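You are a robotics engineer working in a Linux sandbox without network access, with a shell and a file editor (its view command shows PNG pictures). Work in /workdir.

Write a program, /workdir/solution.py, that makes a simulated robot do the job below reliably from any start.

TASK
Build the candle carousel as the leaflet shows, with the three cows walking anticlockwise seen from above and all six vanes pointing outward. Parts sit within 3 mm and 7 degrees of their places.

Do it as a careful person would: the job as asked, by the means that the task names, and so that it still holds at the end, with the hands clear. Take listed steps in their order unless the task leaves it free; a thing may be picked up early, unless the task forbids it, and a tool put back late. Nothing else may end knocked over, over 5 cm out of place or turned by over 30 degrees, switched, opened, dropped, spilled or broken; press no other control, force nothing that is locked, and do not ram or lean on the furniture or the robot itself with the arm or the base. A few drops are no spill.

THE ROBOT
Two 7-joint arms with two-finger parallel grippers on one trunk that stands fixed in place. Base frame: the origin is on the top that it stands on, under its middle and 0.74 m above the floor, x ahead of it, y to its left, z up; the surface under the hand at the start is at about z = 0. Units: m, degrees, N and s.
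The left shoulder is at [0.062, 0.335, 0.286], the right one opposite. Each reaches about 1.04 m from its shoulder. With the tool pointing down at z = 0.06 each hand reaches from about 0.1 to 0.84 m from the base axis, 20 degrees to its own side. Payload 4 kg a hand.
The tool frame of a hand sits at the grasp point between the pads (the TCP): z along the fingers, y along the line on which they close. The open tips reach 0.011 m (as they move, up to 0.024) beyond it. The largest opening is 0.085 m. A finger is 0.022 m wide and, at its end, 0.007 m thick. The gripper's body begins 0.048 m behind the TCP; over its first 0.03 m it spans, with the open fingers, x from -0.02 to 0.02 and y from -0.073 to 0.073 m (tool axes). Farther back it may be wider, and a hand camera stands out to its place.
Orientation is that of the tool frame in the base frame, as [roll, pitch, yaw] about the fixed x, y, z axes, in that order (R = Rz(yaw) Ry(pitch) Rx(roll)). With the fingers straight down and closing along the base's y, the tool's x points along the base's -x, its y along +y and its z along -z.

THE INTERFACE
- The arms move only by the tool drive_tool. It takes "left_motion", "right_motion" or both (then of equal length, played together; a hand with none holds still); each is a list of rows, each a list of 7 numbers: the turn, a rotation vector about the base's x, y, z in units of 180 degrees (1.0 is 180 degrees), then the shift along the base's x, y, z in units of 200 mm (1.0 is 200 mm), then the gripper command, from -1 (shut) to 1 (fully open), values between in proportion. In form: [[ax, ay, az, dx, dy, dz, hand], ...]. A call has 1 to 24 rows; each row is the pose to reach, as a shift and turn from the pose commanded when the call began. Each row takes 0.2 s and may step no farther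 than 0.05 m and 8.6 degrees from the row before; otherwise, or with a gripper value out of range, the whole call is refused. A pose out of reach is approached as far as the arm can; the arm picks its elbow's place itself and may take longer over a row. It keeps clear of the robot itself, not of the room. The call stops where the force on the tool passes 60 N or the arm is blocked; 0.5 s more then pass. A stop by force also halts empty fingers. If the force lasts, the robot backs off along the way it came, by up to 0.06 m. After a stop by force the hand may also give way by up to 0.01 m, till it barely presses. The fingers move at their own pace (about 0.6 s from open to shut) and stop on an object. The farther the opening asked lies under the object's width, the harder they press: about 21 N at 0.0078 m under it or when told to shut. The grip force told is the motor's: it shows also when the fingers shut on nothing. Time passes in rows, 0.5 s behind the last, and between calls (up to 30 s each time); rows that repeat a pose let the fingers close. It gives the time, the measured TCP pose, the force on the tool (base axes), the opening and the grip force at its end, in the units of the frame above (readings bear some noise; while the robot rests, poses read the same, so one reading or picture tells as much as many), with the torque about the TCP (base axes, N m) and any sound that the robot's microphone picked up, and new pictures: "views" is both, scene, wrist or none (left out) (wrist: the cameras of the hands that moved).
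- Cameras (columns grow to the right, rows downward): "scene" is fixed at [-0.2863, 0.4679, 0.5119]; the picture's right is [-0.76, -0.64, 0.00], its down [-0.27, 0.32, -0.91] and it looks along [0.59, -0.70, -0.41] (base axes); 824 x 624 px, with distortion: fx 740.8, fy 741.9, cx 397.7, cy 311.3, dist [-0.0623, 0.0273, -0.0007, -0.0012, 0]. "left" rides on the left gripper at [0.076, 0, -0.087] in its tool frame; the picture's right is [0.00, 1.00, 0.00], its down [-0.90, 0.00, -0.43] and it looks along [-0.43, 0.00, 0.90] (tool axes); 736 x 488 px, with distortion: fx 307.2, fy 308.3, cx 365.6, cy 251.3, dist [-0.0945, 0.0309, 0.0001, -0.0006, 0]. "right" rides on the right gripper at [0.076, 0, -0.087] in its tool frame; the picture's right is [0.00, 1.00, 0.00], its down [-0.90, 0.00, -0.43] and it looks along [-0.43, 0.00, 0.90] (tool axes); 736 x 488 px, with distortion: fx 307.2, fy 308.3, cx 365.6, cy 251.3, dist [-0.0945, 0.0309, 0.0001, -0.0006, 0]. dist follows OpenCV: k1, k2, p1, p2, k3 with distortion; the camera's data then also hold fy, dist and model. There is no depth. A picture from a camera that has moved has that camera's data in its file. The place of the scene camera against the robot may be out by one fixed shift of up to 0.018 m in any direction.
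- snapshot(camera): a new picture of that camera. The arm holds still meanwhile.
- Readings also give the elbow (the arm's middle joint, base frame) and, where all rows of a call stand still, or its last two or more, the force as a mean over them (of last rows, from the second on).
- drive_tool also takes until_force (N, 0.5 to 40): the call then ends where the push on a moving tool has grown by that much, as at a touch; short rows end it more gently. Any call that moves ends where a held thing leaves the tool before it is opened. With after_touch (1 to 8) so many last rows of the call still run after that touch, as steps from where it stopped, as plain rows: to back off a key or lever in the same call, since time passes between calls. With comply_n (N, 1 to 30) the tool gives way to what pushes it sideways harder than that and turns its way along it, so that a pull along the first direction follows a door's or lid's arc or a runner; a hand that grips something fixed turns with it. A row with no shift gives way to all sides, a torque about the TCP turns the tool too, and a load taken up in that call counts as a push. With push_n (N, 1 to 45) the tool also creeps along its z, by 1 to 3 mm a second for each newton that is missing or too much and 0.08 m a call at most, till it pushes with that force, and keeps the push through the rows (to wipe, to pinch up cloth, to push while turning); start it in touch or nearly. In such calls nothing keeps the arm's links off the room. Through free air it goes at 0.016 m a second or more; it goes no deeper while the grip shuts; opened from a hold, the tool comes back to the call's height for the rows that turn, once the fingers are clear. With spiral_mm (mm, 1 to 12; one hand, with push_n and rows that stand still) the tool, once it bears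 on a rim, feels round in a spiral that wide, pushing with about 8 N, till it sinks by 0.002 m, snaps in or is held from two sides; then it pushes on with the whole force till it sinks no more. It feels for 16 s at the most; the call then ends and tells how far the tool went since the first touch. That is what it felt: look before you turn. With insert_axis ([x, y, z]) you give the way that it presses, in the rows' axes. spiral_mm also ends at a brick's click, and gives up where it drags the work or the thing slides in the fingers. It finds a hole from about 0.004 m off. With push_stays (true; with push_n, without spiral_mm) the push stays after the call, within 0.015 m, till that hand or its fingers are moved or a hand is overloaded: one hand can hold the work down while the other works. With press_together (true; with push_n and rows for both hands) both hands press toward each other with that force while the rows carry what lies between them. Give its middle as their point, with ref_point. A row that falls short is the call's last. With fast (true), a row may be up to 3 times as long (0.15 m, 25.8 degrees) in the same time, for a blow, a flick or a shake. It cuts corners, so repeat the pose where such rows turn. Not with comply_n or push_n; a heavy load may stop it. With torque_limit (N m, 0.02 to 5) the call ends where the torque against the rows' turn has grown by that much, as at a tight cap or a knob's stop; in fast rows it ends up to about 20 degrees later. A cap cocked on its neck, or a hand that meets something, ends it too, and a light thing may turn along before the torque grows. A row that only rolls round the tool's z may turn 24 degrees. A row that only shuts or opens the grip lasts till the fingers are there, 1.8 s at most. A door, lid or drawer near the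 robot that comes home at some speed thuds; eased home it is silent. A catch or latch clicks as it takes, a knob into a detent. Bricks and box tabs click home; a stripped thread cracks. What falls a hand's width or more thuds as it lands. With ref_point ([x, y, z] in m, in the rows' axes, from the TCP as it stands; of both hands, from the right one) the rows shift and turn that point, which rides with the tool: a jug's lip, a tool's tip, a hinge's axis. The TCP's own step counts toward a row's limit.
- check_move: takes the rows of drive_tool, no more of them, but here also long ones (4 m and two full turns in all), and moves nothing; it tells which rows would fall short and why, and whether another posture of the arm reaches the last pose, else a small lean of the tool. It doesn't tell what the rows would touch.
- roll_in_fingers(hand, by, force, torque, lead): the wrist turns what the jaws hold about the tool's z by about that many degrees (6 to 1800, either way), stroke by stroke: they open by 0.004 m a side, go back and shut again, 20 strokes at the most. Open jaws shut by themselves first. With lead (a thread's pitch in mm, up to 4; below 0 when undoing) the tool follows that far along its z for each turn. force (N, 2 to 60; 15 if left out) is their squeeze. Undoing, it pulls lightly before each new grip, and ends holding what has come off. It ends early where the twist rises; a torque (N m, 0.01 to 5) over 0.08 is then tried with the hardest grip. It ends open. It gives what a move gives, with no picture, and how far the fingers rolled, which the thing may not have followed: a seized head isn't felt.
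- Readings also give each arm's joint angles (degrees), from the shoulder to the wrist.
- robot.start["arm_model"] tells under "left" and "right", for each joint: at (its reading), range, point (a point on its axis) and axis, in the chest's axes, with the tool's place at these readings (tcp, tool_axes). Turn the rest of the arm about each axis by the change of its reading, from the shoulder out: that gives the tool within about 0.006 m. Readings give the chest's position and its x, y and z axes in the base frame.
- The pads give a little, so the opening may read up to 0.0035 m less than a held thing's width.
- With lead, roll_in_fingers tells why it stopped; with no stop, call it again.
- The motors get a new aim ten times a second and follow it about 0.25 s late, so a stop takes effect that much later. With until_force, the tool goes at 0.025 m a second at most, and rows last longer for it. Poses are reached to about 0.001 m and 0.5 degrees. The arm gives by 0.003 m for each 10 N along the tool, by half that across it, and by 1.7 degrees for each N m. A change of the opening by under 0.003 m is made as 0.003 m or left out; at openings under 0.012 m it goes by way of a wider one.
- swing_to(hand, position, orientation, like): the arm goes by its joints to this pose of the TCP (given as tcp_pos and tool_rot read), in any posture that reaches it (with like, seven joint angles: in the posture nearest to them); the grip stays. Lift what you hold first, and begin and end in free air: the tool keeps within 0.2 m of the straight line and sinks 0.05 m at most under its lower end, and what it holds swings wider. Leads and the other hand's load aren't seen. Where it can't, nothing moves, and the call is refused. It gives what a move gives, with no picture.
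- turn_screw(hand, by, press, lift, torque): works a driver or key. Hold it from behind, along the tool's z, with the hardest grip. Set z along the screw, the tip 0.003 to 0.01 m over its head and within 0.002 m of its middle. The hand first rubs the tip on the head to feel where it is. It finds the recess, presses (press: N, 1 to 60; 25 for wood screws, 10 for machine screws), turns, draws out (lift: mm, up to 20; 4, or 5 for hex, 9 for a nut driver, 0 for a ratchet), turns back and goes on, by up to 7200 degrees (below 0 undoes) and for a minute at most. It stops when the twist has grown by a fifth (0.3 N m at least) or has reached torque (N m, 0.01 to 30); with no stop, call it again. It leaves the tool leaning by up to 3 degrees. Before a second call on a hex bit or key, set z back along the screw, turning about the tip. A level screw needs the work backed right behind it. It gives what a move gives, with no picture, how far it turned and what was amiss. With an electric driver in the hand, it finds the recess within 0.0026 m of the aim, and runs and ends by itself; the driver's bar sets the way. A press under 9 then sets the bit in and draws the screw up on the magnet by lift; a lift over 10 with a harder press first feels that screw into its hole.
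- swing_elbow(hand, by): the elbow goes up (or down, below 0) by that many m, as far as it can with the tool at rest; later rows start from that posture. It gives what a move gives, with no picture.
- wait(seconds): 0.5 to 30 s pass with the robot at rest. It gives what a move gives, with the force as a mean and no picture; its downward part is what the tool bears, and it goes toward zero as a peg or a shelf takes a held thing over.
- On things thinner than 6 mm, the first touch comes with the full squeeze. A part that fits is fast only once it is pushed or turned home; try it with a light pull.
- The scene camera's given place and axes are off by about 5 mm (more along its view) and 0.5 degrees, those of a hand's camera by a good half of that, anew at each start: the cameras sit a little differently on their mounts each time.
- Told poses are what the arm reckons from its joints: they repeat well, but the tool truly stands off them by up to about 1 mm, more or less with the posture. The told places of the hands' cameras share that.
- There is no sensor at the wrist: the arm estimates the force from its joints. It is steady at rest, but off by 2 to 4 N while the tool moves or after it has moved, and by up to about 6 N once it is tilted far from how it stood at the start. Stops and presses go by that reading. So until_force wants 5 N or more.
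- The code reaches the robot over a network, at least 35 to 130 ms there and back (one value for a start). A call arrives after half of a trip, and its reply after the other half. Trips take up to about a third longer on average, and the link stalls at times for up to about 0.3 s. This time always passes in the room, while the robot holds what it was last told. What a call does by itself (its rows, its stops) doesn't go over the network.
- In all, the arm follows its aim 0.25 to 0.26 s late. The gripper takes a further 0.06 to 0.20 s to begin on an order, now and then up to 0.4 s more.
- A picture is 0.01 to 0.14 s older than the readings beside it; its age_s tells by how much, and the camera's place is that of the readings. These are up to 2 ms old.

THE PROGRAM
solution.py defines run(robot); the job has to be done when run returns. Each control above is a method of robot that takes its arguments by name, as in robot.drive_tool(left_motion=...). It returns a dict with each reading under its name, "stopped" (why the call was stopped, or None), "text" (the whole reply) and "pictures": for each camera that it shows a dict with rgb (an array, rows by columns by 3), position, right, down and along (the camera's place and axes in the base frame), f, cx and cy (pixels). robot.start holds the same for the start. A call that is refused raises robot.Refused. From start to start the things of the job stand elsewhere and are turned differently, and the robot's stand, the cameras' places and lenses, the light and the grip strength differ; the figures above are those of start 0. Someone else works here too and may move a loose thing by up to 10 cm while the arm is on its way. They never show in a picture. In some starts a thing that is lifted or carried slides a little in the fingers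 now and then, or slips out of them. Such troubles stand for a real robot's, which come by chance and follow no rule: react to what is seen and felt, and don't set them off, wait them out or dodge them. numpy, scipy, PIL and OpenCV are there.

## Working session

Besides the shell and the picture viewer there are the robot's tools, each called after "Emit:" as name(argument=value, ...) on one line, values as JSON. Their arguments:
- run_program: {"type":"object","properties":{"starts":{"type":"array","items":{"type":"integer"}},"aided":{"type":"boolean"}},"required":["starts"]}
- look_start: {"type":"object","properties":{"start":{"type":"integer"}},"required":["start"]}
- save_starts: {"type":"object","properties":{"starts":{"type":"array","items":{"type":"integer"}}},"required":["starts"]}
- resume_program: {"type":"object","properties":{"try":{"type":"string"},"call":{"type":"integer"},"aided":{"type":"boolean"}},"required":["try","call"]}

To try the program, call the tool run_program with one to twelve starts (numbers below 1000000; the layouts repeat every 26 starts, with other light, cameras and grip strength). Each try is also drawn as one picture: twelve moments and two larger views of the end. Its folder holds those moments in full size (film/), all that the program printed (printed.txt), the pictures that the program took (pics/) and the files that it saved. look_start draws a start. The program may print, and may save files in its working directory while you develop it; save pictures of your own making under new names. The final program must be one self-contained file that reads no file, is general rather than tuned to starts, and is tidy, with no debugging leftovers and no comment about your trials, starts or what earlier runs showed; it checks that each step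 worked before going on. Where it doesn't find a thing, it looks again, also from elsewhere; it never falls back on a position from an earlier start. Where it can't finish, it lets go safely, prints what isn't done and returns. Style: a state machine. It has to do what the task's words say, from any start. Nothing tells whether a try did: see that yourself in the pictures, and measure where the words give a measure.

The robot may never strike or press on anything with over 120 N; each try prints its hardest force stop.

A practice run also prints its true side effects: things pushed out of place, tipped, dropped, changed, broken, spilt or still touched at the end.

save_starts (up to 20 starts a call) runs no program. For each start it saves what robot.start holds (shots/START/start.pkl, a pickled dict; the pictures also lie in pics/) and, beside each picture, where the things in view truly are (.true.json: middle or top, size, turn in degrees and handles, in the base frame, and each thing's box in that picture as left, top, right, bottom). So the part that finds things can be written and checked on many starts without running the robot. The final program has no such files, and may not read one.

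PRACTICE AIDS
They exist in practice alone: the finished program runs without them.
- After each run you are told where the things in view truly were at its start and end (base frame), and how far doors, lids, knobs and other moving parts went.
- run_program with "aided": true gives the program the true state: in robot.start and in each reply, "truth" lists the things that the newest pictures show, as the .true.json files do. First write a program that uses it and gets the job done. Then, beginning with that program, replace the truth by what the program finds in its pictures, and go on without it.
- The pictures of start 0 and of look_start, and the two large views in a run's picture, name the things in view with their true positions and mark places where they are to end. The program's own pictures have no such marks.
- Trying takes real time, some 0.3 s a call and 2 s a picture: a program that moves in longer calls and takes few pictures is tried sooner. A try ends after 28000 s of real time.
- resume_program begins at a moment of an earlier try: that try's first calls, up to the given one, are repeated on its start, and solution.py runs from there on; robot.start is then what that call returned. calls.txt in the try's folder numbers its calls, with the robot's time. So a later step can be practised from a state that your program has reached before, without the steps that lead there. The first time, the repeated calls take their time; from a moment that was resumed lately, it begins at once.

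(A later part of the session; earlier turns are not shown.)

View /workdir/tmp/m.png

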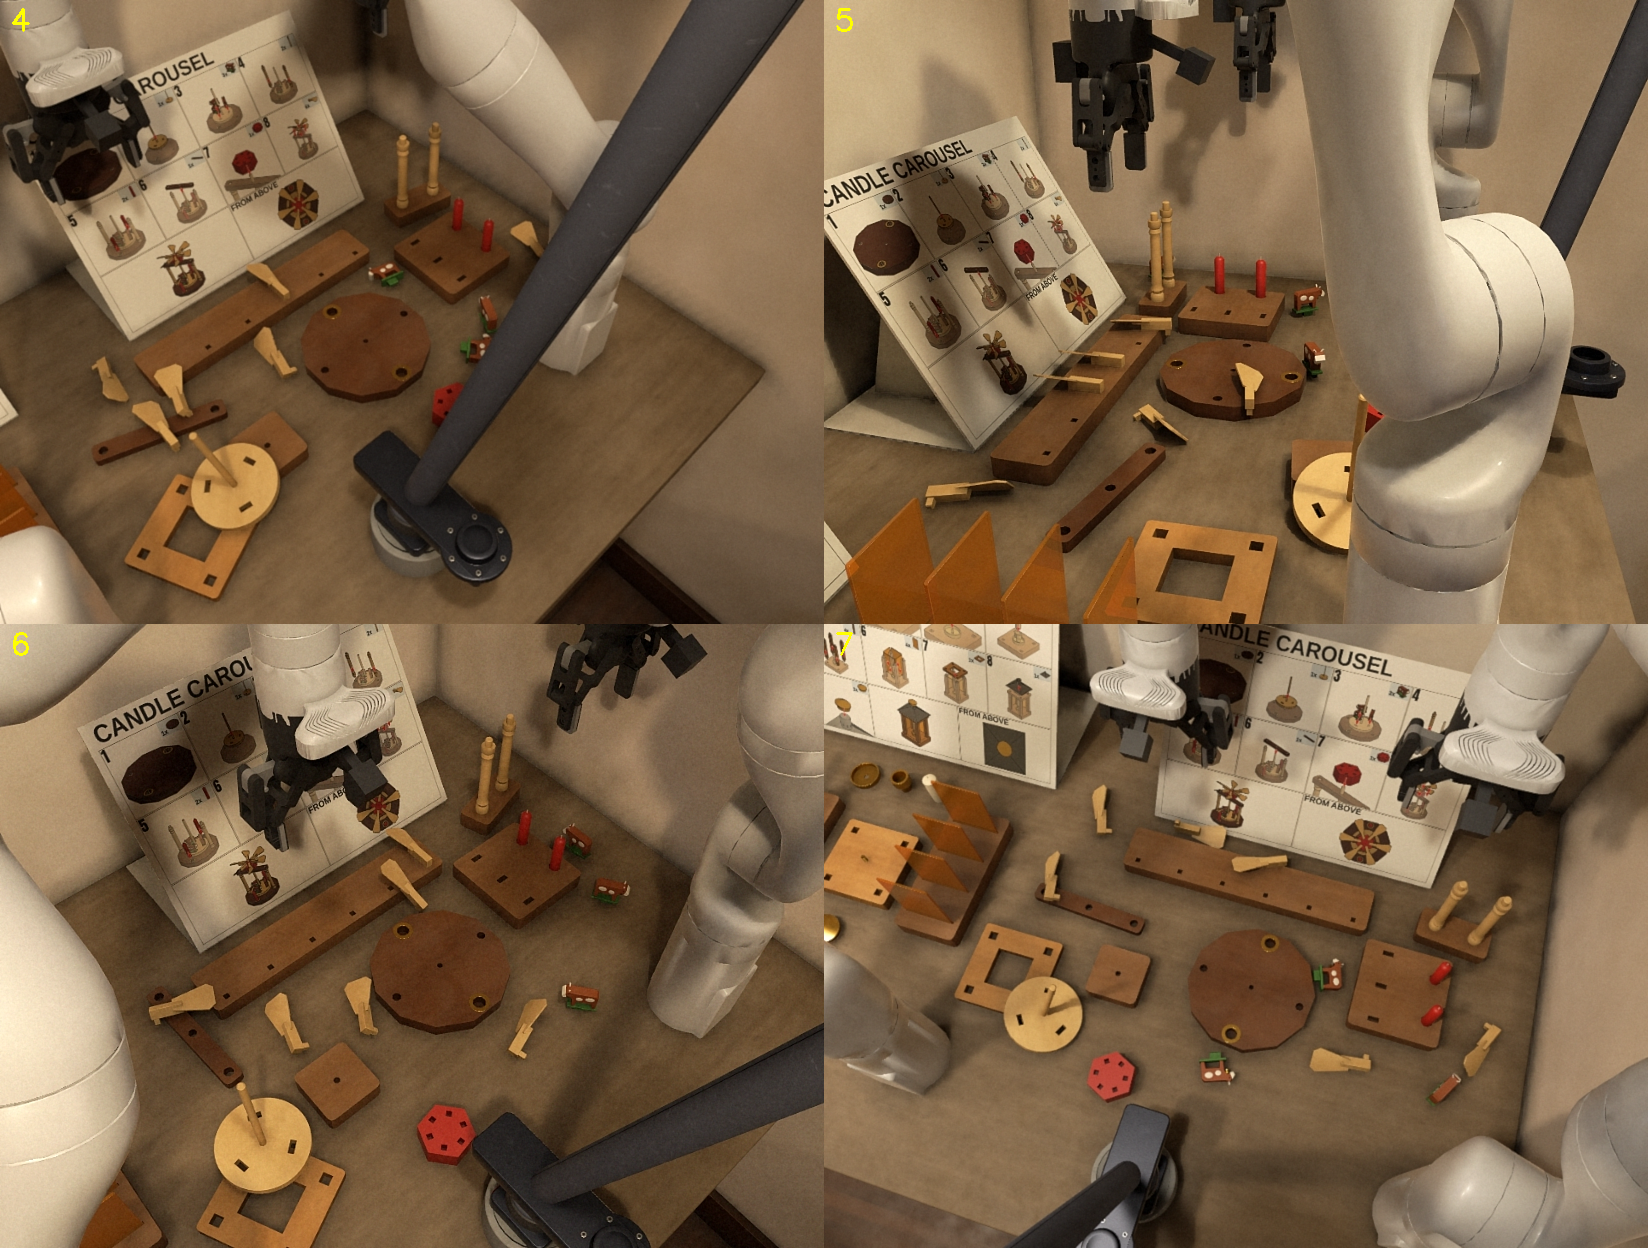

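View /workdir/tmp/m2.png

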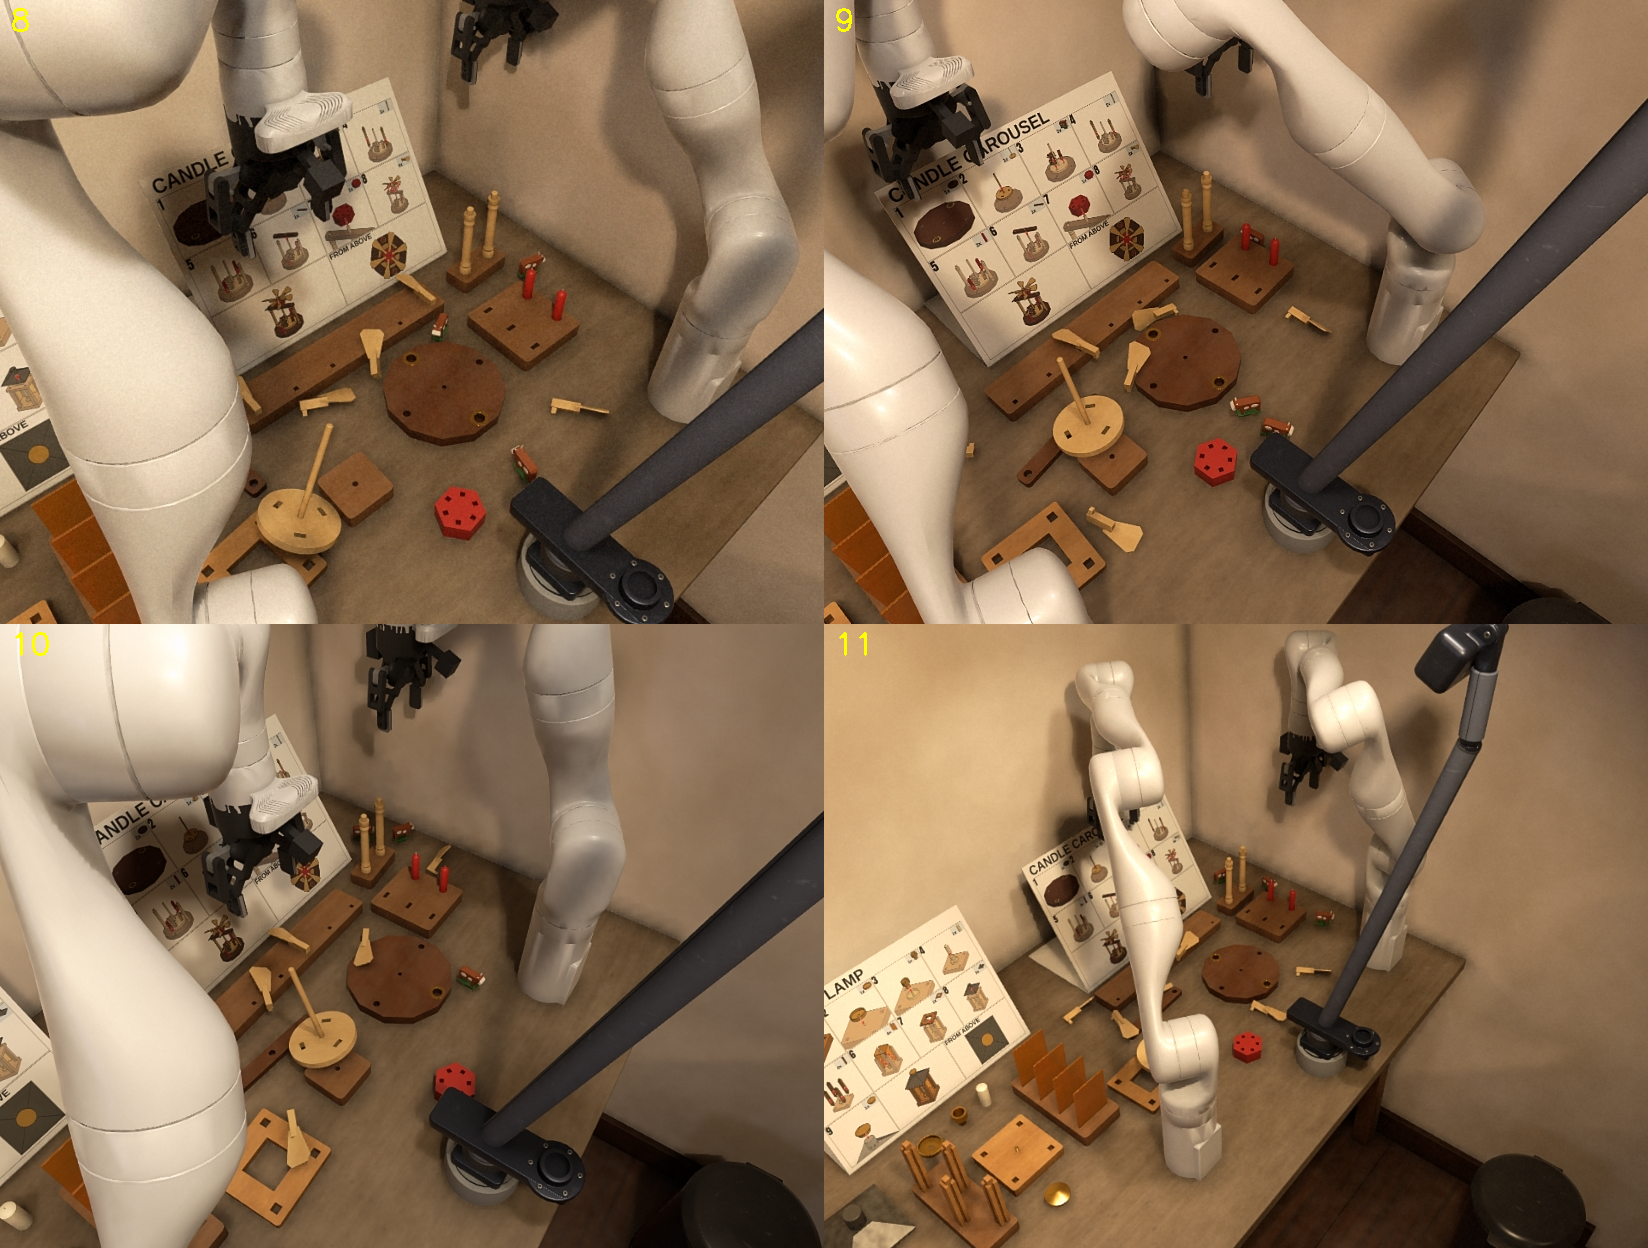

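Emit:
look_start(start=2)

```text
clock: 0.0
left_tcp_pos: [0.4554, 0.0608, 0.2539]
left_tool_rot: [180.0, 0.0, 179.9]
left_wrist_force: [0.0, 0.0, 0.0]
left_torque: [0.0, 0.0, 0.0]
left_gripper_width: 0.0853
left_finger_force: 0.1
left_joint angles: [19.7, 27.4, -22.6, 82.9, 10.7, 71.8, 136.7]
left_elbow: [0.2419, 0.2709, 0.6611]
right_tcp_pos: [0.481, -0.3642, 0.3213]
right_tool_rot: [180.0, 0.0, 179.8]
right_wrist_force: [0.0, 0.0, 0.0]
right_torque: [0.0, 0.0, 0.0]
right_gripper_width: 0.0853
right_finger_force: 0.0
right_joint angles: [40.7, 24.9, 69.2, 86.9, -23.3, 84.2, -151.2]
right_elbow: [0.2051, -0.2178, 0.665]
chest position: [-0.0, -0.0001, 0.2858]
chest axes: [[1.0, -0.0002, 0.0], [0.0002, 1.0, 0.0], [0.0, 0.0, 1.0]]
pictures: runs/003_start2/pics/000_scene.png, runs/003_start2/pics/000_right.png, runs/003_start2/pics/000_left.png
```

```bash
cd /workdir; python3 - <<'E'
import pickle,numpy as np
np.set_printoptions(precision=3,suppress=True,linewidth=200)
for s in range(26):
    d=pickle.load(open(f'shots/{s}/start.pkl','rb'))
    print(s,d['left_tcp_pos'],d['left_tool_rot'],d['right_tcp_pos'],d['right_tool_rot'],d['scene']['position'],d['scene']['rgb'].shape[:2],d['scene']['f'],d['left']['rgb'].shape[:2],d['left']['f'],d['right']['f'],d['left']['model'], d['chest position'][2], d['arm_model']['left']['point'][0])
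E
```

```text
Traceback (most recent call last):
  File "<stdin>", line 5, in <module>
KeyError: 'scene'
```

```bash
cd /workdir; python3 - <<'E'
import pickle,numpy as np
np.set_printoptions(precision=3,suppress=True,linewidth=200)
for s in range(26):
    d=pickle.load(open(f'shots/{s}/start.pkl','rb'));P=d['pictures']
    print(s,d['left_tcp_pos'],d['right_tcp_pos'],d['right_tool_rot'][2],P['scene']['position'],P['scene']['f'],P['left']['rgb'].shape[:2],P['left']['f'],P['right']['f'],P['left']['dist'][:2], d['chest position'][2], d['arm_model']['left']['point'][0])
E
```

```text
0 [0.5401, 0.0581, 0.3092] [0.5083, -0.3676, 0.2494] -180.0 [-0.286  0.468  0.512] 740.8 (488, 736) 307.2 307.2 [-0.095  0.031] 0.2858 [0.06, 0.33, -0.1283]
1 [0.457, 0.0506, 0.254] [0.5201, -0.3501, 0.2396] 180.0 [-0.146  0.502  1.15 ] 801.9 (488, 736) 307.2 307.2 [-0.095  0.031] 0.2859 [0.06, 0.33, -0.1283]
2 [0.4554, 0.0608, 0.2539] [0.481, -0.3642, 0.3213] 179.8 [0.034 0.009 1.004] 801.9 (488, 736) 307.2 307.2 [-0.095  0.031] 0.2858 [0.06, 0.33, -0.1283]
3 [0.3752, -0.0294, 0.2533] [0.2605, -0.3792, 0.3087] -179.9 [-0.229  0.308  0.691] 686.6 (488, 736) 307.2 307.2 [-0.095  0.031] 0.2858 [0.06, 0.33, -0.1283]
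4 [0.4564, 0.0586, 0.269] [0.4039, -0.3637, 0.3222] 180.0 [-0.234  0.258  0.794] 746.8 (488, 736) 307.2 307.2 [-0.095  0.031] 0.2857 [0.06, 0.33, -0.1283]
5 [0.3764, 0.0014, 0.2697] [0.3147, -0.3354, 0.3048] -180.0 [0.082 0.721 0.449] 792.5 (488, 736) 307.2 307.2 [-0.095  0.031] 0.2857 [0.06, 0.33, -0.1283]
6 [0.3742, -0.0406, 0.2604] [0.2936, -0.3539, 0.2853] 179.9 [-0.094  0.262  0.817] 789.0 (488, 736) 307.2 307.2 [-0.095  0.031] 0.2857 [0.06, 0.33, -0.1283]
7 [0.4496, 0.0949, 0.2509] [0.4039, -0.2193, 0.3361] 180.0 [-0.026 -0.12   0.944] 713.2 (488, 736) 307.2 307.2 [-0.095  0.031] 0.2857 [0.06, 0.33, -0.1283]
8 [0.3664, 0.0838, 0.3358] [0.5064, -0.3697, 0.3108] 180.0 [-0.135  0.361  0.806] 709.8 (488, 736) 307.2 307.2 [-0.095  0.031] 0.2858 [0.06, 0.33, -0.1283]
9 [0.5396, 0.0658, 0.3226] [0.425, -0.3382, 0.3188] 179.9 [-0.156  0.345  0.845] 668.5 (488, 736) 307.2 307.2 [-0.095  0.031] 0.2859 [0.06, 0.33, -0.1283]
10 [0.372, -0.0561, 0.2615] [0.4304, -0.4561, 0.3025] -180.0 [-0.065  0.319  0.786] 606.4 (488, 736) 307.2 307.2 [-0.095  0.031] 0.2858 [0.06, 0.33, -0.1283]
11 [0.5419, -0.0359, 0.3058] [0.2999, -0.3486, 0.3271] 180.0 [-0.485  0.945  1.224] 801.9 (488, 736) 307.2 307.2 [-0.095  0.031] 0.286 [0.06, 0.33, -0.1283]
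12 [0.54, -0.0588, 0.309] [0.3249, -0.3258, 0.3169] -180.0 [0.061 0.083 0.981] 572.4 (488, 736) 307.2 307.2 [-0.095  0.031] 0.2858 [0.06, 0.33, -0.1283]
13 [0.4427, 0.1244, 0.2739] [0.5287, -0.3376, 0.277] -180.0 [0.017 0.366 0.843] 625.4 (488, 736) 307.2 307.2 [-0.095  0.031] 0.2859 [0.06, 0.33, -0.1283]
14 [0.4497, 0.0959, 0.2539] [0.4807, -0.2541, 0.2518] 179.9 [-0.215  0.372  0.775] 783.3 (488, 736) 307.2 307.2 [-0.095  0.031] 0.2855 [0.06, 0.33, -0.1283]
15 [0.4549, 0.0684, 0.2739] [0.4338, -0.3281, 0.3131] 179.9 [ 0.002 -0.03   0.994] 787.7 (488, 736) 307.2 307.2 [-0.095  0.031] 0.2857 [0.06, 0.33, -0.1283]
16 [0.4375, 0.1413, 0.3017] [0.4108, -0.2057, 0.3061] -179.9 [-0.062  0.279  0.861] 796.6 (488, 736) 307.2 307.2 [-0.095  0.031] 0.2858 [0.06, 0.33, -0.1283]
17 [0.3749, 0.0293, 0.2727] [0.3837, -0.2536, 0.3452] -180.0 [-0.033  0.061  0.951] 801.9 (488, 736) 307.2 307.2 [-0.095  0.031] 0.2858 [0.06, 0.33, -0.1283]
18 [0.5365, 0.0858, 0.3037] [0.5102, -0.3645, 0.3376] 180.0 [ 0.092 -0.042  1.04 ] 640.0 (488, 736) 307.2 307.2 [-0.095  0.031] 0.286 [0.06, 0.33, -0.1283]
19 [0.3754, -0.0218, 0.2662] [0.2826, -0.3626, 0.2646] 180.0 [-0.182  0.254  0.706] 801.9 (488, 736) 307.2 307.2 [-0.095  0.031] 0.2858 [0.06, 0.33, -0.1283]
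20 [0.5383, 0.075, 0.2949] [0.4024, -0.365, 0.2918] -180.0 [0.024 0.343 0.867] 717.5 (488, 736) 307.2 307.2 [-0.095  0.031] 0.2858 [0.06, 0.33, -0.1283]
21 [0.4574, 0.0482, 0.2416] [0.482, -0.3607, 0.2541] -180.0 [-0.274  0.603  1.032] 801.9 (488, 736) 307.2 307.2 [-0.095  0.031] 0.2859 [0.06, 0.33, -0.1283]
22 [0.3757, -0.0215, 0.2534] [0.2492, -0.2817, 0.2431] 179.7 [-0.09   0.002  0.784] 437.1 (488, 736) 307.2 307.2 [-0.095  0.031] 0.2856 [0.06, 0.33, -0.1283]
23 [0.3748, -0.0347, 0.2449] [0.2973, -0.455, 0.3273] 180.0 [-0.086  0.158  0.879] 617.1 (488, 736) 307.2 307.2 [-0.095  0.031] 0.2858 [0.06, 0.33, -0.1283]
24 [0.4569, 0.0497, 0.2558] [0.4224, -0.342, 0.2747] -180.0 [0.061 0.732 0.305] 801.9 (488, 736) 307.2 307.2 [-0.095  0.031] 0.2858 [0.06, 0.33, -0.1283]
25 [0.4567, 0.0504, 0.2396] [0.4088, -0.3578, 0.2867] 180.0 [-0.074  0.389  0.804] 559.3 (488, 736) 307.2 307.2 [-0.095  0.031] 0.2859 [0.06, 0.33, -0.1283]
```

View /workdir/runs/003_start2/pics/000_scene.png

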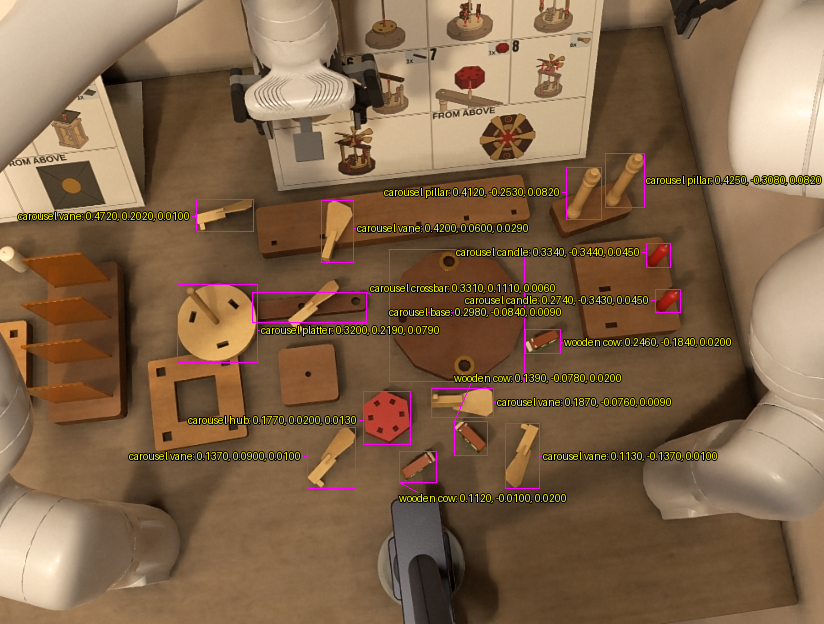

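```bash
cd /workdir; mkdir -p dev; cat > dev/base0.py <<'E'
import numpy as np, pickle, time
from scipy.spatial.transform import Rotation as Rot
np.set_printoptions(precision=4,suppress=True,linewidth=200)
CAM_P=np.array([0.076,0,-0.087]); _a=np.radians(25.55)
CAM_R=np.array([[0,1,0],[-np.cos(_a),0,-np.sin(_a)],[-np.sin(_a),0,np.cos(_a)]]).T
def unit(v): v=np.asarray(v,float); return v/np.linalg.norm(v)
def rpy(e): return Rot.from_euler('xyz',e,degrees=True).as_matrix()
def tool_R(z,x):
    z=unit(z); x=np.asarray(x,float); x=unit(x-z*(x@z)); return np.array([x,np.cross(z,x),z]).T
class Arm:
    def __init__(s,robot,h):
        s.r=robot; s.h=h; s.last=robot.start; s.sync(); s.g=1.0
    def sync(s):
        s.p=np.array(s.last[s.h+'_tcp_pos']); s.R=rpy(s.last[s.h+'_tool_rot'])
    def meas(s): return np.array(s.last[s.h+'_tcp_pos']), rpy(s.last[s.h+'_tool_rot'])
    def move(s,p,R=None,g=None,step=0.04,**kw):
        R=s.R if R is None else R; p=np.asarray(p,float)
        if g is not None: s.g=g
        while True:
            rv=Rot.from_matrix(R@s.R.T).as_rotvec(); d=p-s.p
            n=max(1,int(np.ceil(max(np.linalg.norm(d)/step,np.degrees(np.linalg.norm(rv))/8))))
            m=min(n,24)
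            rows=[[*(rv*k/n/np.pi),*(d*k/n/0.2),s.g] for k in range(1,m+1)]
            s.last=s.r.drive_tool(**{s.h+'_motion':[list(map(float,r)) for r in rows]},**kw)
            s.p=s.p+d*m/n; s.R=Rot.from_rotvec(rv*m/n).as_matrix()@s.R
            pm,Rm=s.meas()
            if s.last['stopped']: print('STOP',s.last['stopped']); s.sync(); return s.last
            if m==n: break
        e=np.linalg.norm(pm-p)
        if e>0.003: print('short',e,s.last['text'][:300]); s.sync()
        return s.last
    def cam_pose(s,target,dist,along,down):
        a=unit(along); dn=np.asarray(down,float); dn=unit(dn-a*(a@dn)); Rc=np.array([np.cross(dn,a),dn,a]).T
        R=Rc@CAM_R.T; c=np.asarray(target,float)-a*dist
        return c-R@CAM_P,R
    def snap(s,tag=''):
        o=s.r.snapshot(camera=s.h); print('snap',tag,s.meas()[0],s.last[s.h+'_joint angles'],s.last[s.h+'_elbow']); return o
E
cat dev/base0.py > solution.py; cat >> solution.py <<'E'
def run(robot):
    L=Arm(robot,'left'); Rr=Arm(robot,'right')
    print([ (t['name'],t['centre']) for t in robot.start.get('truth',[])] if isinstance(robot.start.get('truth'),list) else robot.start.get('truth'))
    t=time.time()
    L.move([0.3,0.3,0.3]); print(L.last['text']); print(L.last.keys(),time.time()-t)
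    for y in (-0.15,-0.03,0.08):
        for (x,z) in ((0.60,0.14),(0.54,0.06)):
            p,R=Rr.cam_pose([x,y,z],0.19,[0.75,0,-0.66],[0,0,1]); Rr.move(p,R); t=time.time(); o=Rr.snap('leaf'); print(time.time()-t)
    print(o.keys(), o['text'])
    Rr.move([0.33,-0.1,0.25],rpy([180,0,180]))
    for y in (0.15,0,-0.15,-0.3):
        p,R=Rr.cam_pose([0.29,y,0],0.36,[0,0,-1],[1,0,0]); Rr.move(p,R); Rr.snap('top')
E
```

```text
(no output)
```

Emit:
run_program(starts=[2], aided=true)

```text
start 2: the program ran to its end; ended at 20 s after 22 calls; force stops 0; side effects: none; picture: runs/004_start2/film.png
truly, at the start (base frame, m): carousel base middle [0.298, -0.084, 0.009], turned -90.0 degrees; carousel platter middle [0.32, 0.219, 0.079], turned -78.0 degrees; wooden cow middle [0.112, -0.01, 0.02], turned -64.0 degrees; wooden cow middle [0.246, -0.184, 0.02], turned 108.0 degrees; wooden cow middle [0.139, -0.078, 0.02], turned 38.0 degrees; carousel pillar middle [0.412, -0.253, 0.082], turned -77.0 degrees; carousel candle middle [0.274, -0.343, 0.045], turned -91.0 degrees; carousel pillar middle [0.425, -0.308, 0.082], turned -77.0 degrees; carousel candle middle [0.334, -0.344, 0.045], turned -91.0 degrees; carousel crossbar middle [0.331, 0.111, 0.006], turned -91.0 degrees; carousel hub middle [0.177, 0.02, 0.013], turned -90.0 degrees; carousel vane middle [0.137, 0.09, 0.01], turned -49.0 degrees; carousel vane middle [0.42, 0.06, 0.029], turned -22.0 degrees; carousel vane middle [0.472, 0.202, 0.01], turned -84.0 degrees; carousel vane middle [0.187, -0.076, 0.009], turned -95.0 degrees; carousel vane middle [0.113, -0.137, 0.01], turned 144.0 degrees
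truly, at the end (base frame, m): carousel base middle [0.298, -0.084, 0.009], turned -90.0 degrees; carousel platter middle [0.32, 0.219, 0.079], turned -78.0 degrees; wooden cow middle [0.112, -0.01, 0.02], turned -64.0 degrees; wooden cow middle [0.246, -0.184, 0.02], turned 108.0 degrees; wooden cow middle [0.139, -0.078, 0.02], turned 38.0 degrees; carousel pillar middle [0.412, -0.253, 0.082], turned -77.0 degrees; carousel candle middle [0.274, -0.343, 0.045], turned -91.0 degrees; carousel pillar middle [0.425, -0.308, 0.082], turned -77.0 degrees; carousel candle middle [0.334, -0.344, 0.045], turned -91.0 degrees; carousel crossbar middle [0.331, 0.111, 0.006], turned -91.0 degrees; carousel hub middle [0.177, 0.02, 0.013], turned -90.0 degrees; carousel vane middle [0.137, 0.09, 0.01], turned -49.0 degrees; carousel vane middle [0.42, 0.06, 0.029], turned -22.0 degrees; carousel vane middle [0.472, 0.202, 0.01], turned -84.0 degrees; carousel vane middle [0.187, -0.076, 0.009], turned -95.0 degrees; carousel vane middle [0.113, -0.137, 0.01], turned 144.0 degrees
7, 69.2, 103.1, -41.9, 44.6, -166.1] [0.155, -0.0981, 0.624]
0.9388177394866943
snap leaf [ 0.5016 -0.1499  0.1353] [71.1, 35.1, 60.2, 119.3, -52.3, 27.3, -157.7] [0.1478, -0.099, 0.6268]
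0.6157205104827881
snap leaf [ 0.5617 -0.0297  0.216 ] [79.8, 51.4, 81.5, 90.4, -53.1, 60.1, -174.4] [0.129, -0.0042, 0.543]
0.6365177631378174
snap leaf [ 0.5014 -0.0297  0.1353] [87.0, 53.5, 76.8, 106.0, -60.7, 47.2, -169.3] [0.088, 0.0109, 0.5309]
0.6365461349487305
short 0.03209338785468475 clock: 11.5
left_tcp_pos: [0.3003, 0.2999, 0.2998]
left_tool_rot: [180.0, 0.0, 179.9]
left_wrist_force: [-0.5, 0.8, -0.7]
left_torque: [0.01, -0.11, -0.32]
left_gripper_width: 0.0853
left_finger_force: 0.0
left_joint angles: [-2.9, -7.8, -8.3, 114.9, -1.2, 72.8, 175.2]
left_elbow: [0.002, 0.3331, 0.
snap leaf [0.5488 0.0561 0.198 ] [80.4, 80.8, 115.8, 81.7, -85.9, 93.4, -175.5] [0.144, 0.078, 0.3471]
0.9309637546539307
short 0.06157740008050047 clock: 12.4
left_tcp_pos: [0.3004, 0.2998, 0.2998]
left_tool_rot: [180.0, 0.0, 179.9]
left_wrist_force: [-0.5, 0.7, -0.6]
left_torque: [0.02, -0.12, -0.32]
left_gripper_width: 0.0853
left_finger_force: 0.0
left_joint angles: [-2.9, -7.8, -8.3, 114.9, -1.2, 72.8, 175.1]
left_elbow: [0.002, 0.332, 0.7
snap leaf [0.5357 0.0623 0.1833] [80.9, 85.8, 120.7, 83.7, -90.5, 97.8, -175.5] [0.1411, 0.0819, 0.3108]
0.5876972675323486
dict_keys(['stopped', 'text', 'taken', 'truth', 'pictures']) taken
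short 0.12418358879890003 clock: 15.9
left_tcp_pos: [0.3003, 0.2999, 0.2998]
left_tool_rot: [180.0, 0.1, 179.9]
left_wrist_force: [-0.5, 0.8, -0.6]
left_torque: [0.02, -0.13, -0.32]
left_gripper_width: 0.0853
left_finger_force: 0.0
left_joint angles: [-2.9, -7.8, -8.3, 115.0, -1.2, 72.7, 175.1]
left_elbow: [0.002, 0.332, 0.7
snap top [0.3256 0.0259 0.2488] [87.6, 62.2, 103.7, 84.6, -61.6, 117.4, -175.7] [0.089, 0.0438, 0.477]
short 0.005209311092120099 clock: 17.1
left_tcp_pos: [0.3003, 0.2998, 0.2998]
left_tool_rot: [180.0, 0.1, 179.9]
left_wrist_force: [-0.5, 0.8, -0.7]
left_torque: [0.02, -0.12, -0.33]
left_gripper_width: 0.0853
left_finger_force: 0.1
left_joint angles: [-2.9, -7.8, -8.3, 115.0, -1.2, 72.7, 175.2]
left_elbow: [0.001, 0.3319, 0.
snap top [0.3219 0.0051 0.2481] [81.2, 56.8, 91.6, 82.8, -56.0, 117.6, -175.3] [0.1259, 0.0199, 0.511]
snap top [ 0.3209 -0.1507  0.2482] [72.4, 47.9, 89.8, 98.4, -38.1, 107.9, -155.6] [0.167, -0.0317, 0.5629]
snap top [ 0.3207 -0.3005  0.2483] [56.8, 42.0, 89.4, 105.0, -26.1, 97.8, -137.9] [0.2269, -0.0969, 0.594]
```

```bash
cd /workdir; ls runs/004_start2 runs/004_start2/pics; cat runs/004_start2/calls.txt | cut -c1-200| head -8; head -c 3500 runs/004_start2/printed.txt; cat > dev/mont.py <<'E'
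import cv2,numpy as np,sys
# mont.py out cols scale rot files...
out,cols,sc,rot=sys.argv[1],int(sys.argv[2]),float(sys.argv[3]),int(sys.argv[4])
ims=[]
for f in sys.argv[5:]:
    i=cv2.imread(f)
    if rot: i=cv2.rotate(i,cv2.ROTATE_180)
    i=cv2.resize(i,None,fx=sc,fy=sc,interpolation=cv2.INTER_CUBIC if sc>1 else cv2.INTER_AREA)
    if ims: i=cv2.resize(i,ims[0].shape[1::-1])
    cv2.putText(i,f.split('/')[-1][:-4],(5,18),0,0.6,(0,255,255),1); ims.append(i)
while len(ims)%cols: ims.append(ims[0]*0)
cv2.imwrite(out,np.vstack([np.hstack(ims[i:i+cols]) for i in range(0,len(ims),cols)]))
E
python3 dev/mont.py tmp/m.png 2 1.2 1 $(ls runs/004_start2/pics/*right.png | sed -n 2,5p)
```

```text
runs/004_start2:
calls.txt
film
film.png
pics
printed.txt
solution.py

runs/004_start2/pics:
000_left.json
000_left.png
000_right.json
000_right.png
000_scene.json
000_scene.png
004_right.json
004_right.png
006_right.json
006_right.png
008_right.json
008_right.png
010_right.json
010_right.png
013_right.json
013_right.png
015_right.json
015_right.png
018_right.json
018_right.png
021_right.json
021_right.png
023_right.json
023_right.png
025_right.json
025_right.png
1 3.0 s drive_tool
2 5.0 s drive_tool
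3 5.1 s snapshot
4 6.4 s drive_tool
5 6.5 s snapshot
6 7.9 s drive_tool
7 8.0 s snapshot
8 9.4 s drive_tool
[('carousel base', [0.298, -0.084, 0.009]), ('carousel platter', [0.32, 0.219, 0.079]), ('wooden cow', [0.112, -0.01, 0.02]), ('wooden cow', [0.246, -0.184, 0.02]), ('wooden cow', [0.139, -0.078, 0.02]), ('carousel pillar', [0.412, -0.253, 0.082]), ('carousel candle', [0.274, -0.343, 0.045]), ('carousel pillar', [0.425, -0.308, 0.082]), ('carousel candle', [0.334, -0.344, 0.045]), ('carousel crossbar', [0.331, 0.111, 0.006]), ('carousel hub', [0.177, 0.02, 0.013]), ('carousel vane', [0.137, 0.09, 0.01]), ('carousel vane', [0.42, 0.06, 0.029]), ('carousel vane', [0.472, 0.202, 0.01]), ('carousel vane', [0.187, -0.076, 0.009]), ('carousel vane', [0.113, -0.137, 0.01])]
clock: 3.0
left_tcp_pos: [0.3003, 0.2998, 0.2998]
left_tool_rot: [180.0, 0.0, 179.9]
left_wrist_force: [-0.4, 0.7, -0.5]
left_torque: [0.03, -0.11, -0.32]
left_gripper_width: 0.0853
left_finger_force: 0.1
left_joint angles: [-2.9, -7.8, -8.3, 114.9, -1.2, 72.8, 175.2]
left_elbow: [0.0019, 0.332, 0.703]
right_tcp_pos: [0.481, -0.3643, 0.3213]
right_tool_rot: [180.0, 0.0, 179.8]
right_wrist_force: [-0.2, -0.1, -0.3]
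right_torque: [0.0, -0.03, 0.02]
right_gripper_width: 0.0853
right_finger_force: 0.1
right_joint angles: [40.7, 24.9, 69.2, 86.9, -23.3, 84.2, -151.2]
right_elbow: [0.2051, -0.2178, 0.665]
left joints allow a turn about the tool's z of: [0.0, -360.0]
chest position: [-0.0, -0.0001, 0.2858]
chest axes: [[1.0, 0.0, 0.0], [0.0, 1.0, 0.0], [0.0, 0.0, 1.0]]
dict_keys(['stopped', 'text', 'clock', 'left_tcp_pos', 'left_tool_rot', 'left_wrist_force', 'left_torque', 'left_gripper_width', 'left_finger_force', 'left_joint angles', 'left_elbow', 'right_tcp_pos', 'right_tool_rot', 'right_wrist_force', 'right_torque', 'right_gripper_width', 'right_finger_force', 'right_joint angles', 'right_elbow', "left joints allow a turn about the tool's z of", 'chest position', 'chest axes', 'truth', 'pictures']) 1.5024609565734863
snap leaf [ 0.561  -0.1493  0.2146] [69.8, 35.7, 69.2, 103.1, -41.9, 44.6, -166.1] [0.155, -0.0981, 0.624]
0.9388177394866943
snap leaf [ 0.5016 -0.1499  0.1353] [71.1, 35.1, 60.2, 119.3, -52.3, 27.3, -157.7] [0.1478, -0.099, 0.6268]
0.6157205104827881
snap leaf [ 0.5617 -0.0297  0.216 ] [79.8, 51.4, 81.5, 90.4, -53.1, 60.1, -174.4] [0.129, -0.0042, 0.543]
0.6365177631378174
snap leaf [ 0.5014 -0.0297  0.1353] [87.0, 53.5, 76.8, 106.0, -60.7, 47.2, -169.3] [0.088, 0.0109, 0.5309]
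0.6365461349487305
short 0.03209338785468475 clock: 11.5
left_tcp_pos: [0.3003, 0.2999, 0.2998]
left_tool_rot: [180.0, 0.0, 179.9]
left_wrist_force: [-0.5, 0.8, -0.7]
left_torque: [0.01, -0.11, -0.32]
left_gripper_width: 0.0853
left_finger_force: 0.0
left_joint angles: [-2.9, -7.8, -8.3, 114.9, -1.2, 72.8, 175.2]
left_elbow: [0.002, 0.3331, 0.
snap leaf [0.5488 0.0561 0.198 ] [80.4, 80.8, 115.8, 81.7, -85.9, 93.4, -175.5] [0.144, 0.078, 0.3471]
0.9309637546539307
short 0.06157740008050047 clock: 12.4
left_tcp_pos: [0.3004, 0.2998, 0.2998]
left_tool_rot: [180.0, 0.0, 179.9]
left_wrist_force: [-0.5, 0.7, -0.6]
left_torque: [0.02, -0.12, -0.32]
left_gripper_width: 0.0853
left_finger_force: 0.0
left_joint angles: [-2.9, -7.8, -8.3, 114.9, -1.2, 72.8, 175.1]
left_elbow: [0.002, 0.332, 0.7
snap leaf [0.5357 0.0623 0.1833] [80.9, 85.8, 120.7, 83.7, -90.5, 97.8, -175.5] [0.1411, 0.0819, 0.3108]
0.5876972675323486
dict_keys(['stopped', 'text', 'taken', 'truth', 'pictures']) taken
short 0.12418358879890003 clock: 15.9
left_tcp_pos: [0.3003, 0.2999, 0.2998]
left_tool_rot: [180.0, 0.1, 179.9]
left_w
```

View /workdir/tmp/m.png

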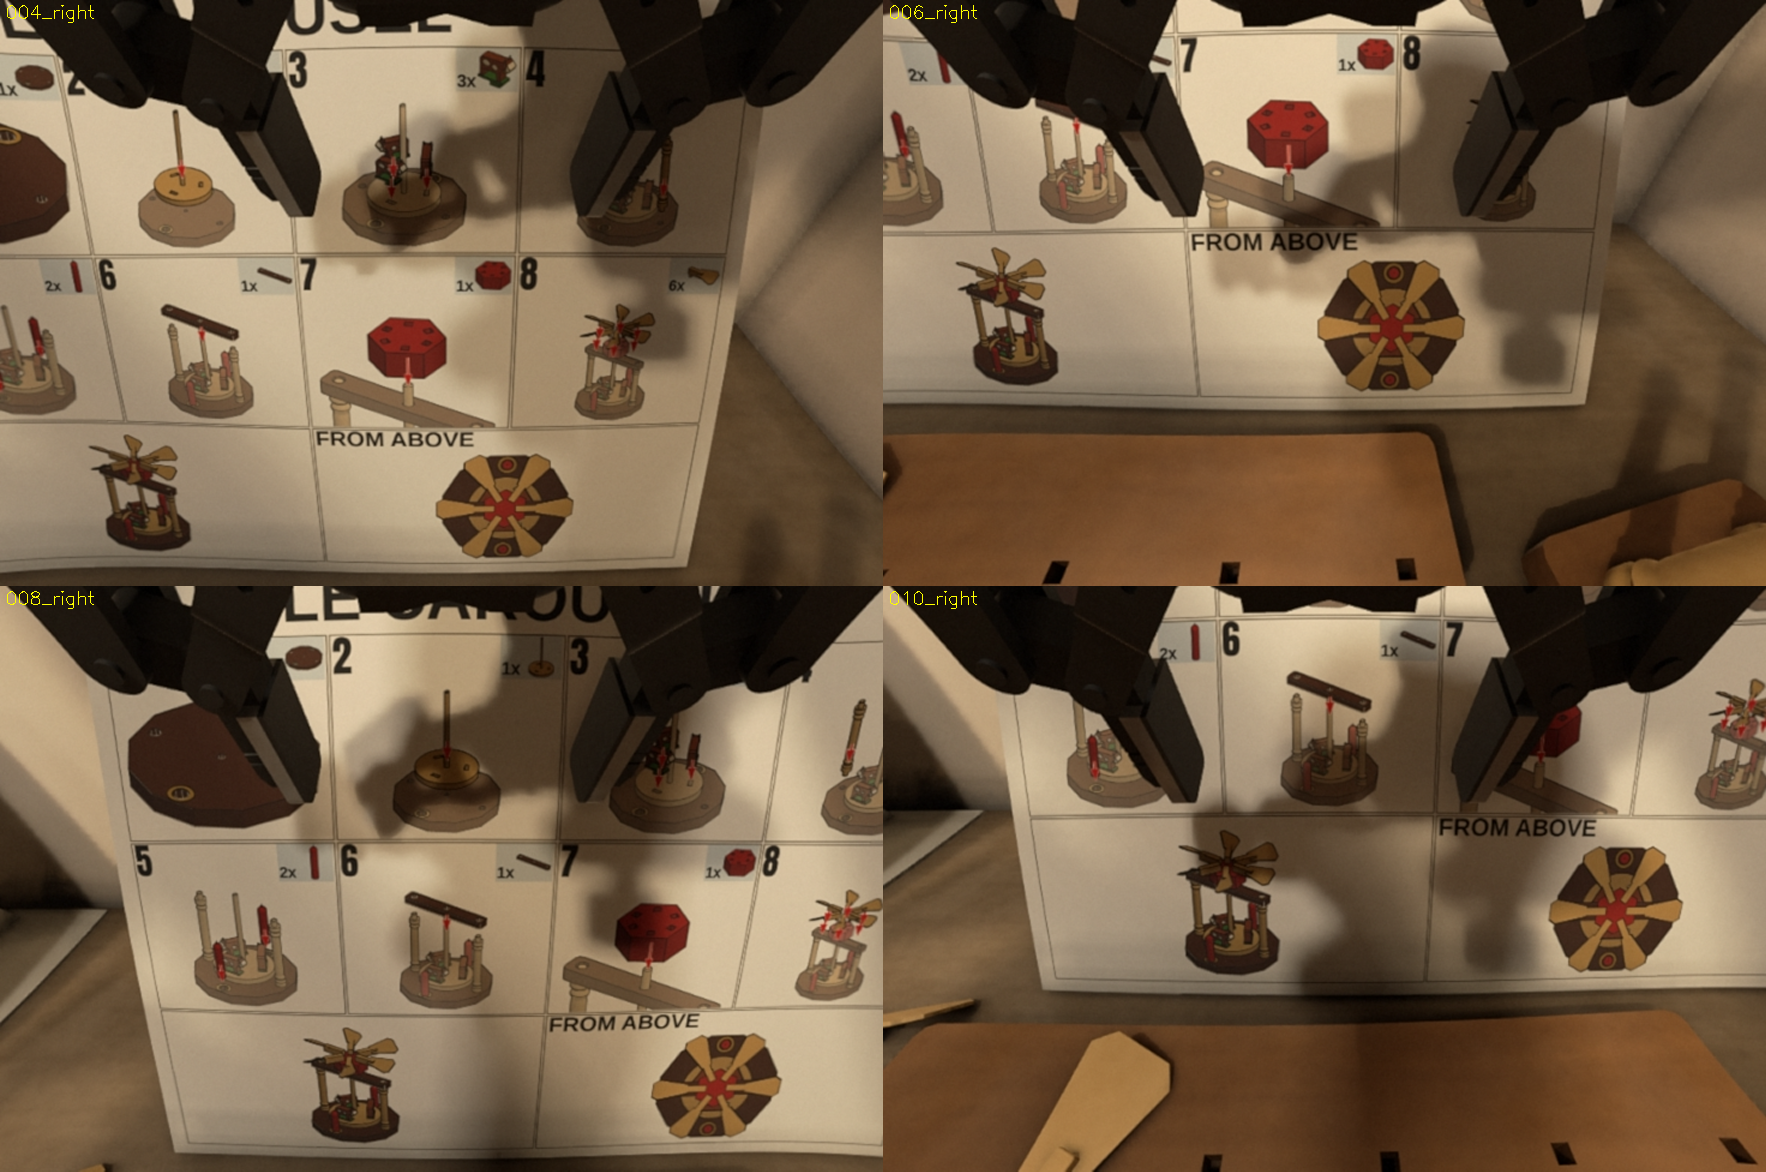

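```bash
cd /workdir; python3 dev/mont.py tmp/m.png 2 1.2 1 runs/004_start2/pics/{015,021,023,025}_right.png; cat runs/004_start2/pics/023_right.json
```

```text
{"position": [0.2898, -0.1505, 0.3594], "right": [0.0063, 1.0, 0.0016], "down": [1.0, -0.0063, -0.0019], "along": [-0.0019, 0.0016, -1.0], "f": 307.2, "cx": 365.6, "cy": 251.3, "fy": 308.3, "dist": [-0.0945, 0.0309, 0.0001, -0.0006, 0], "model": "radial", "age_s": 0.042}
```

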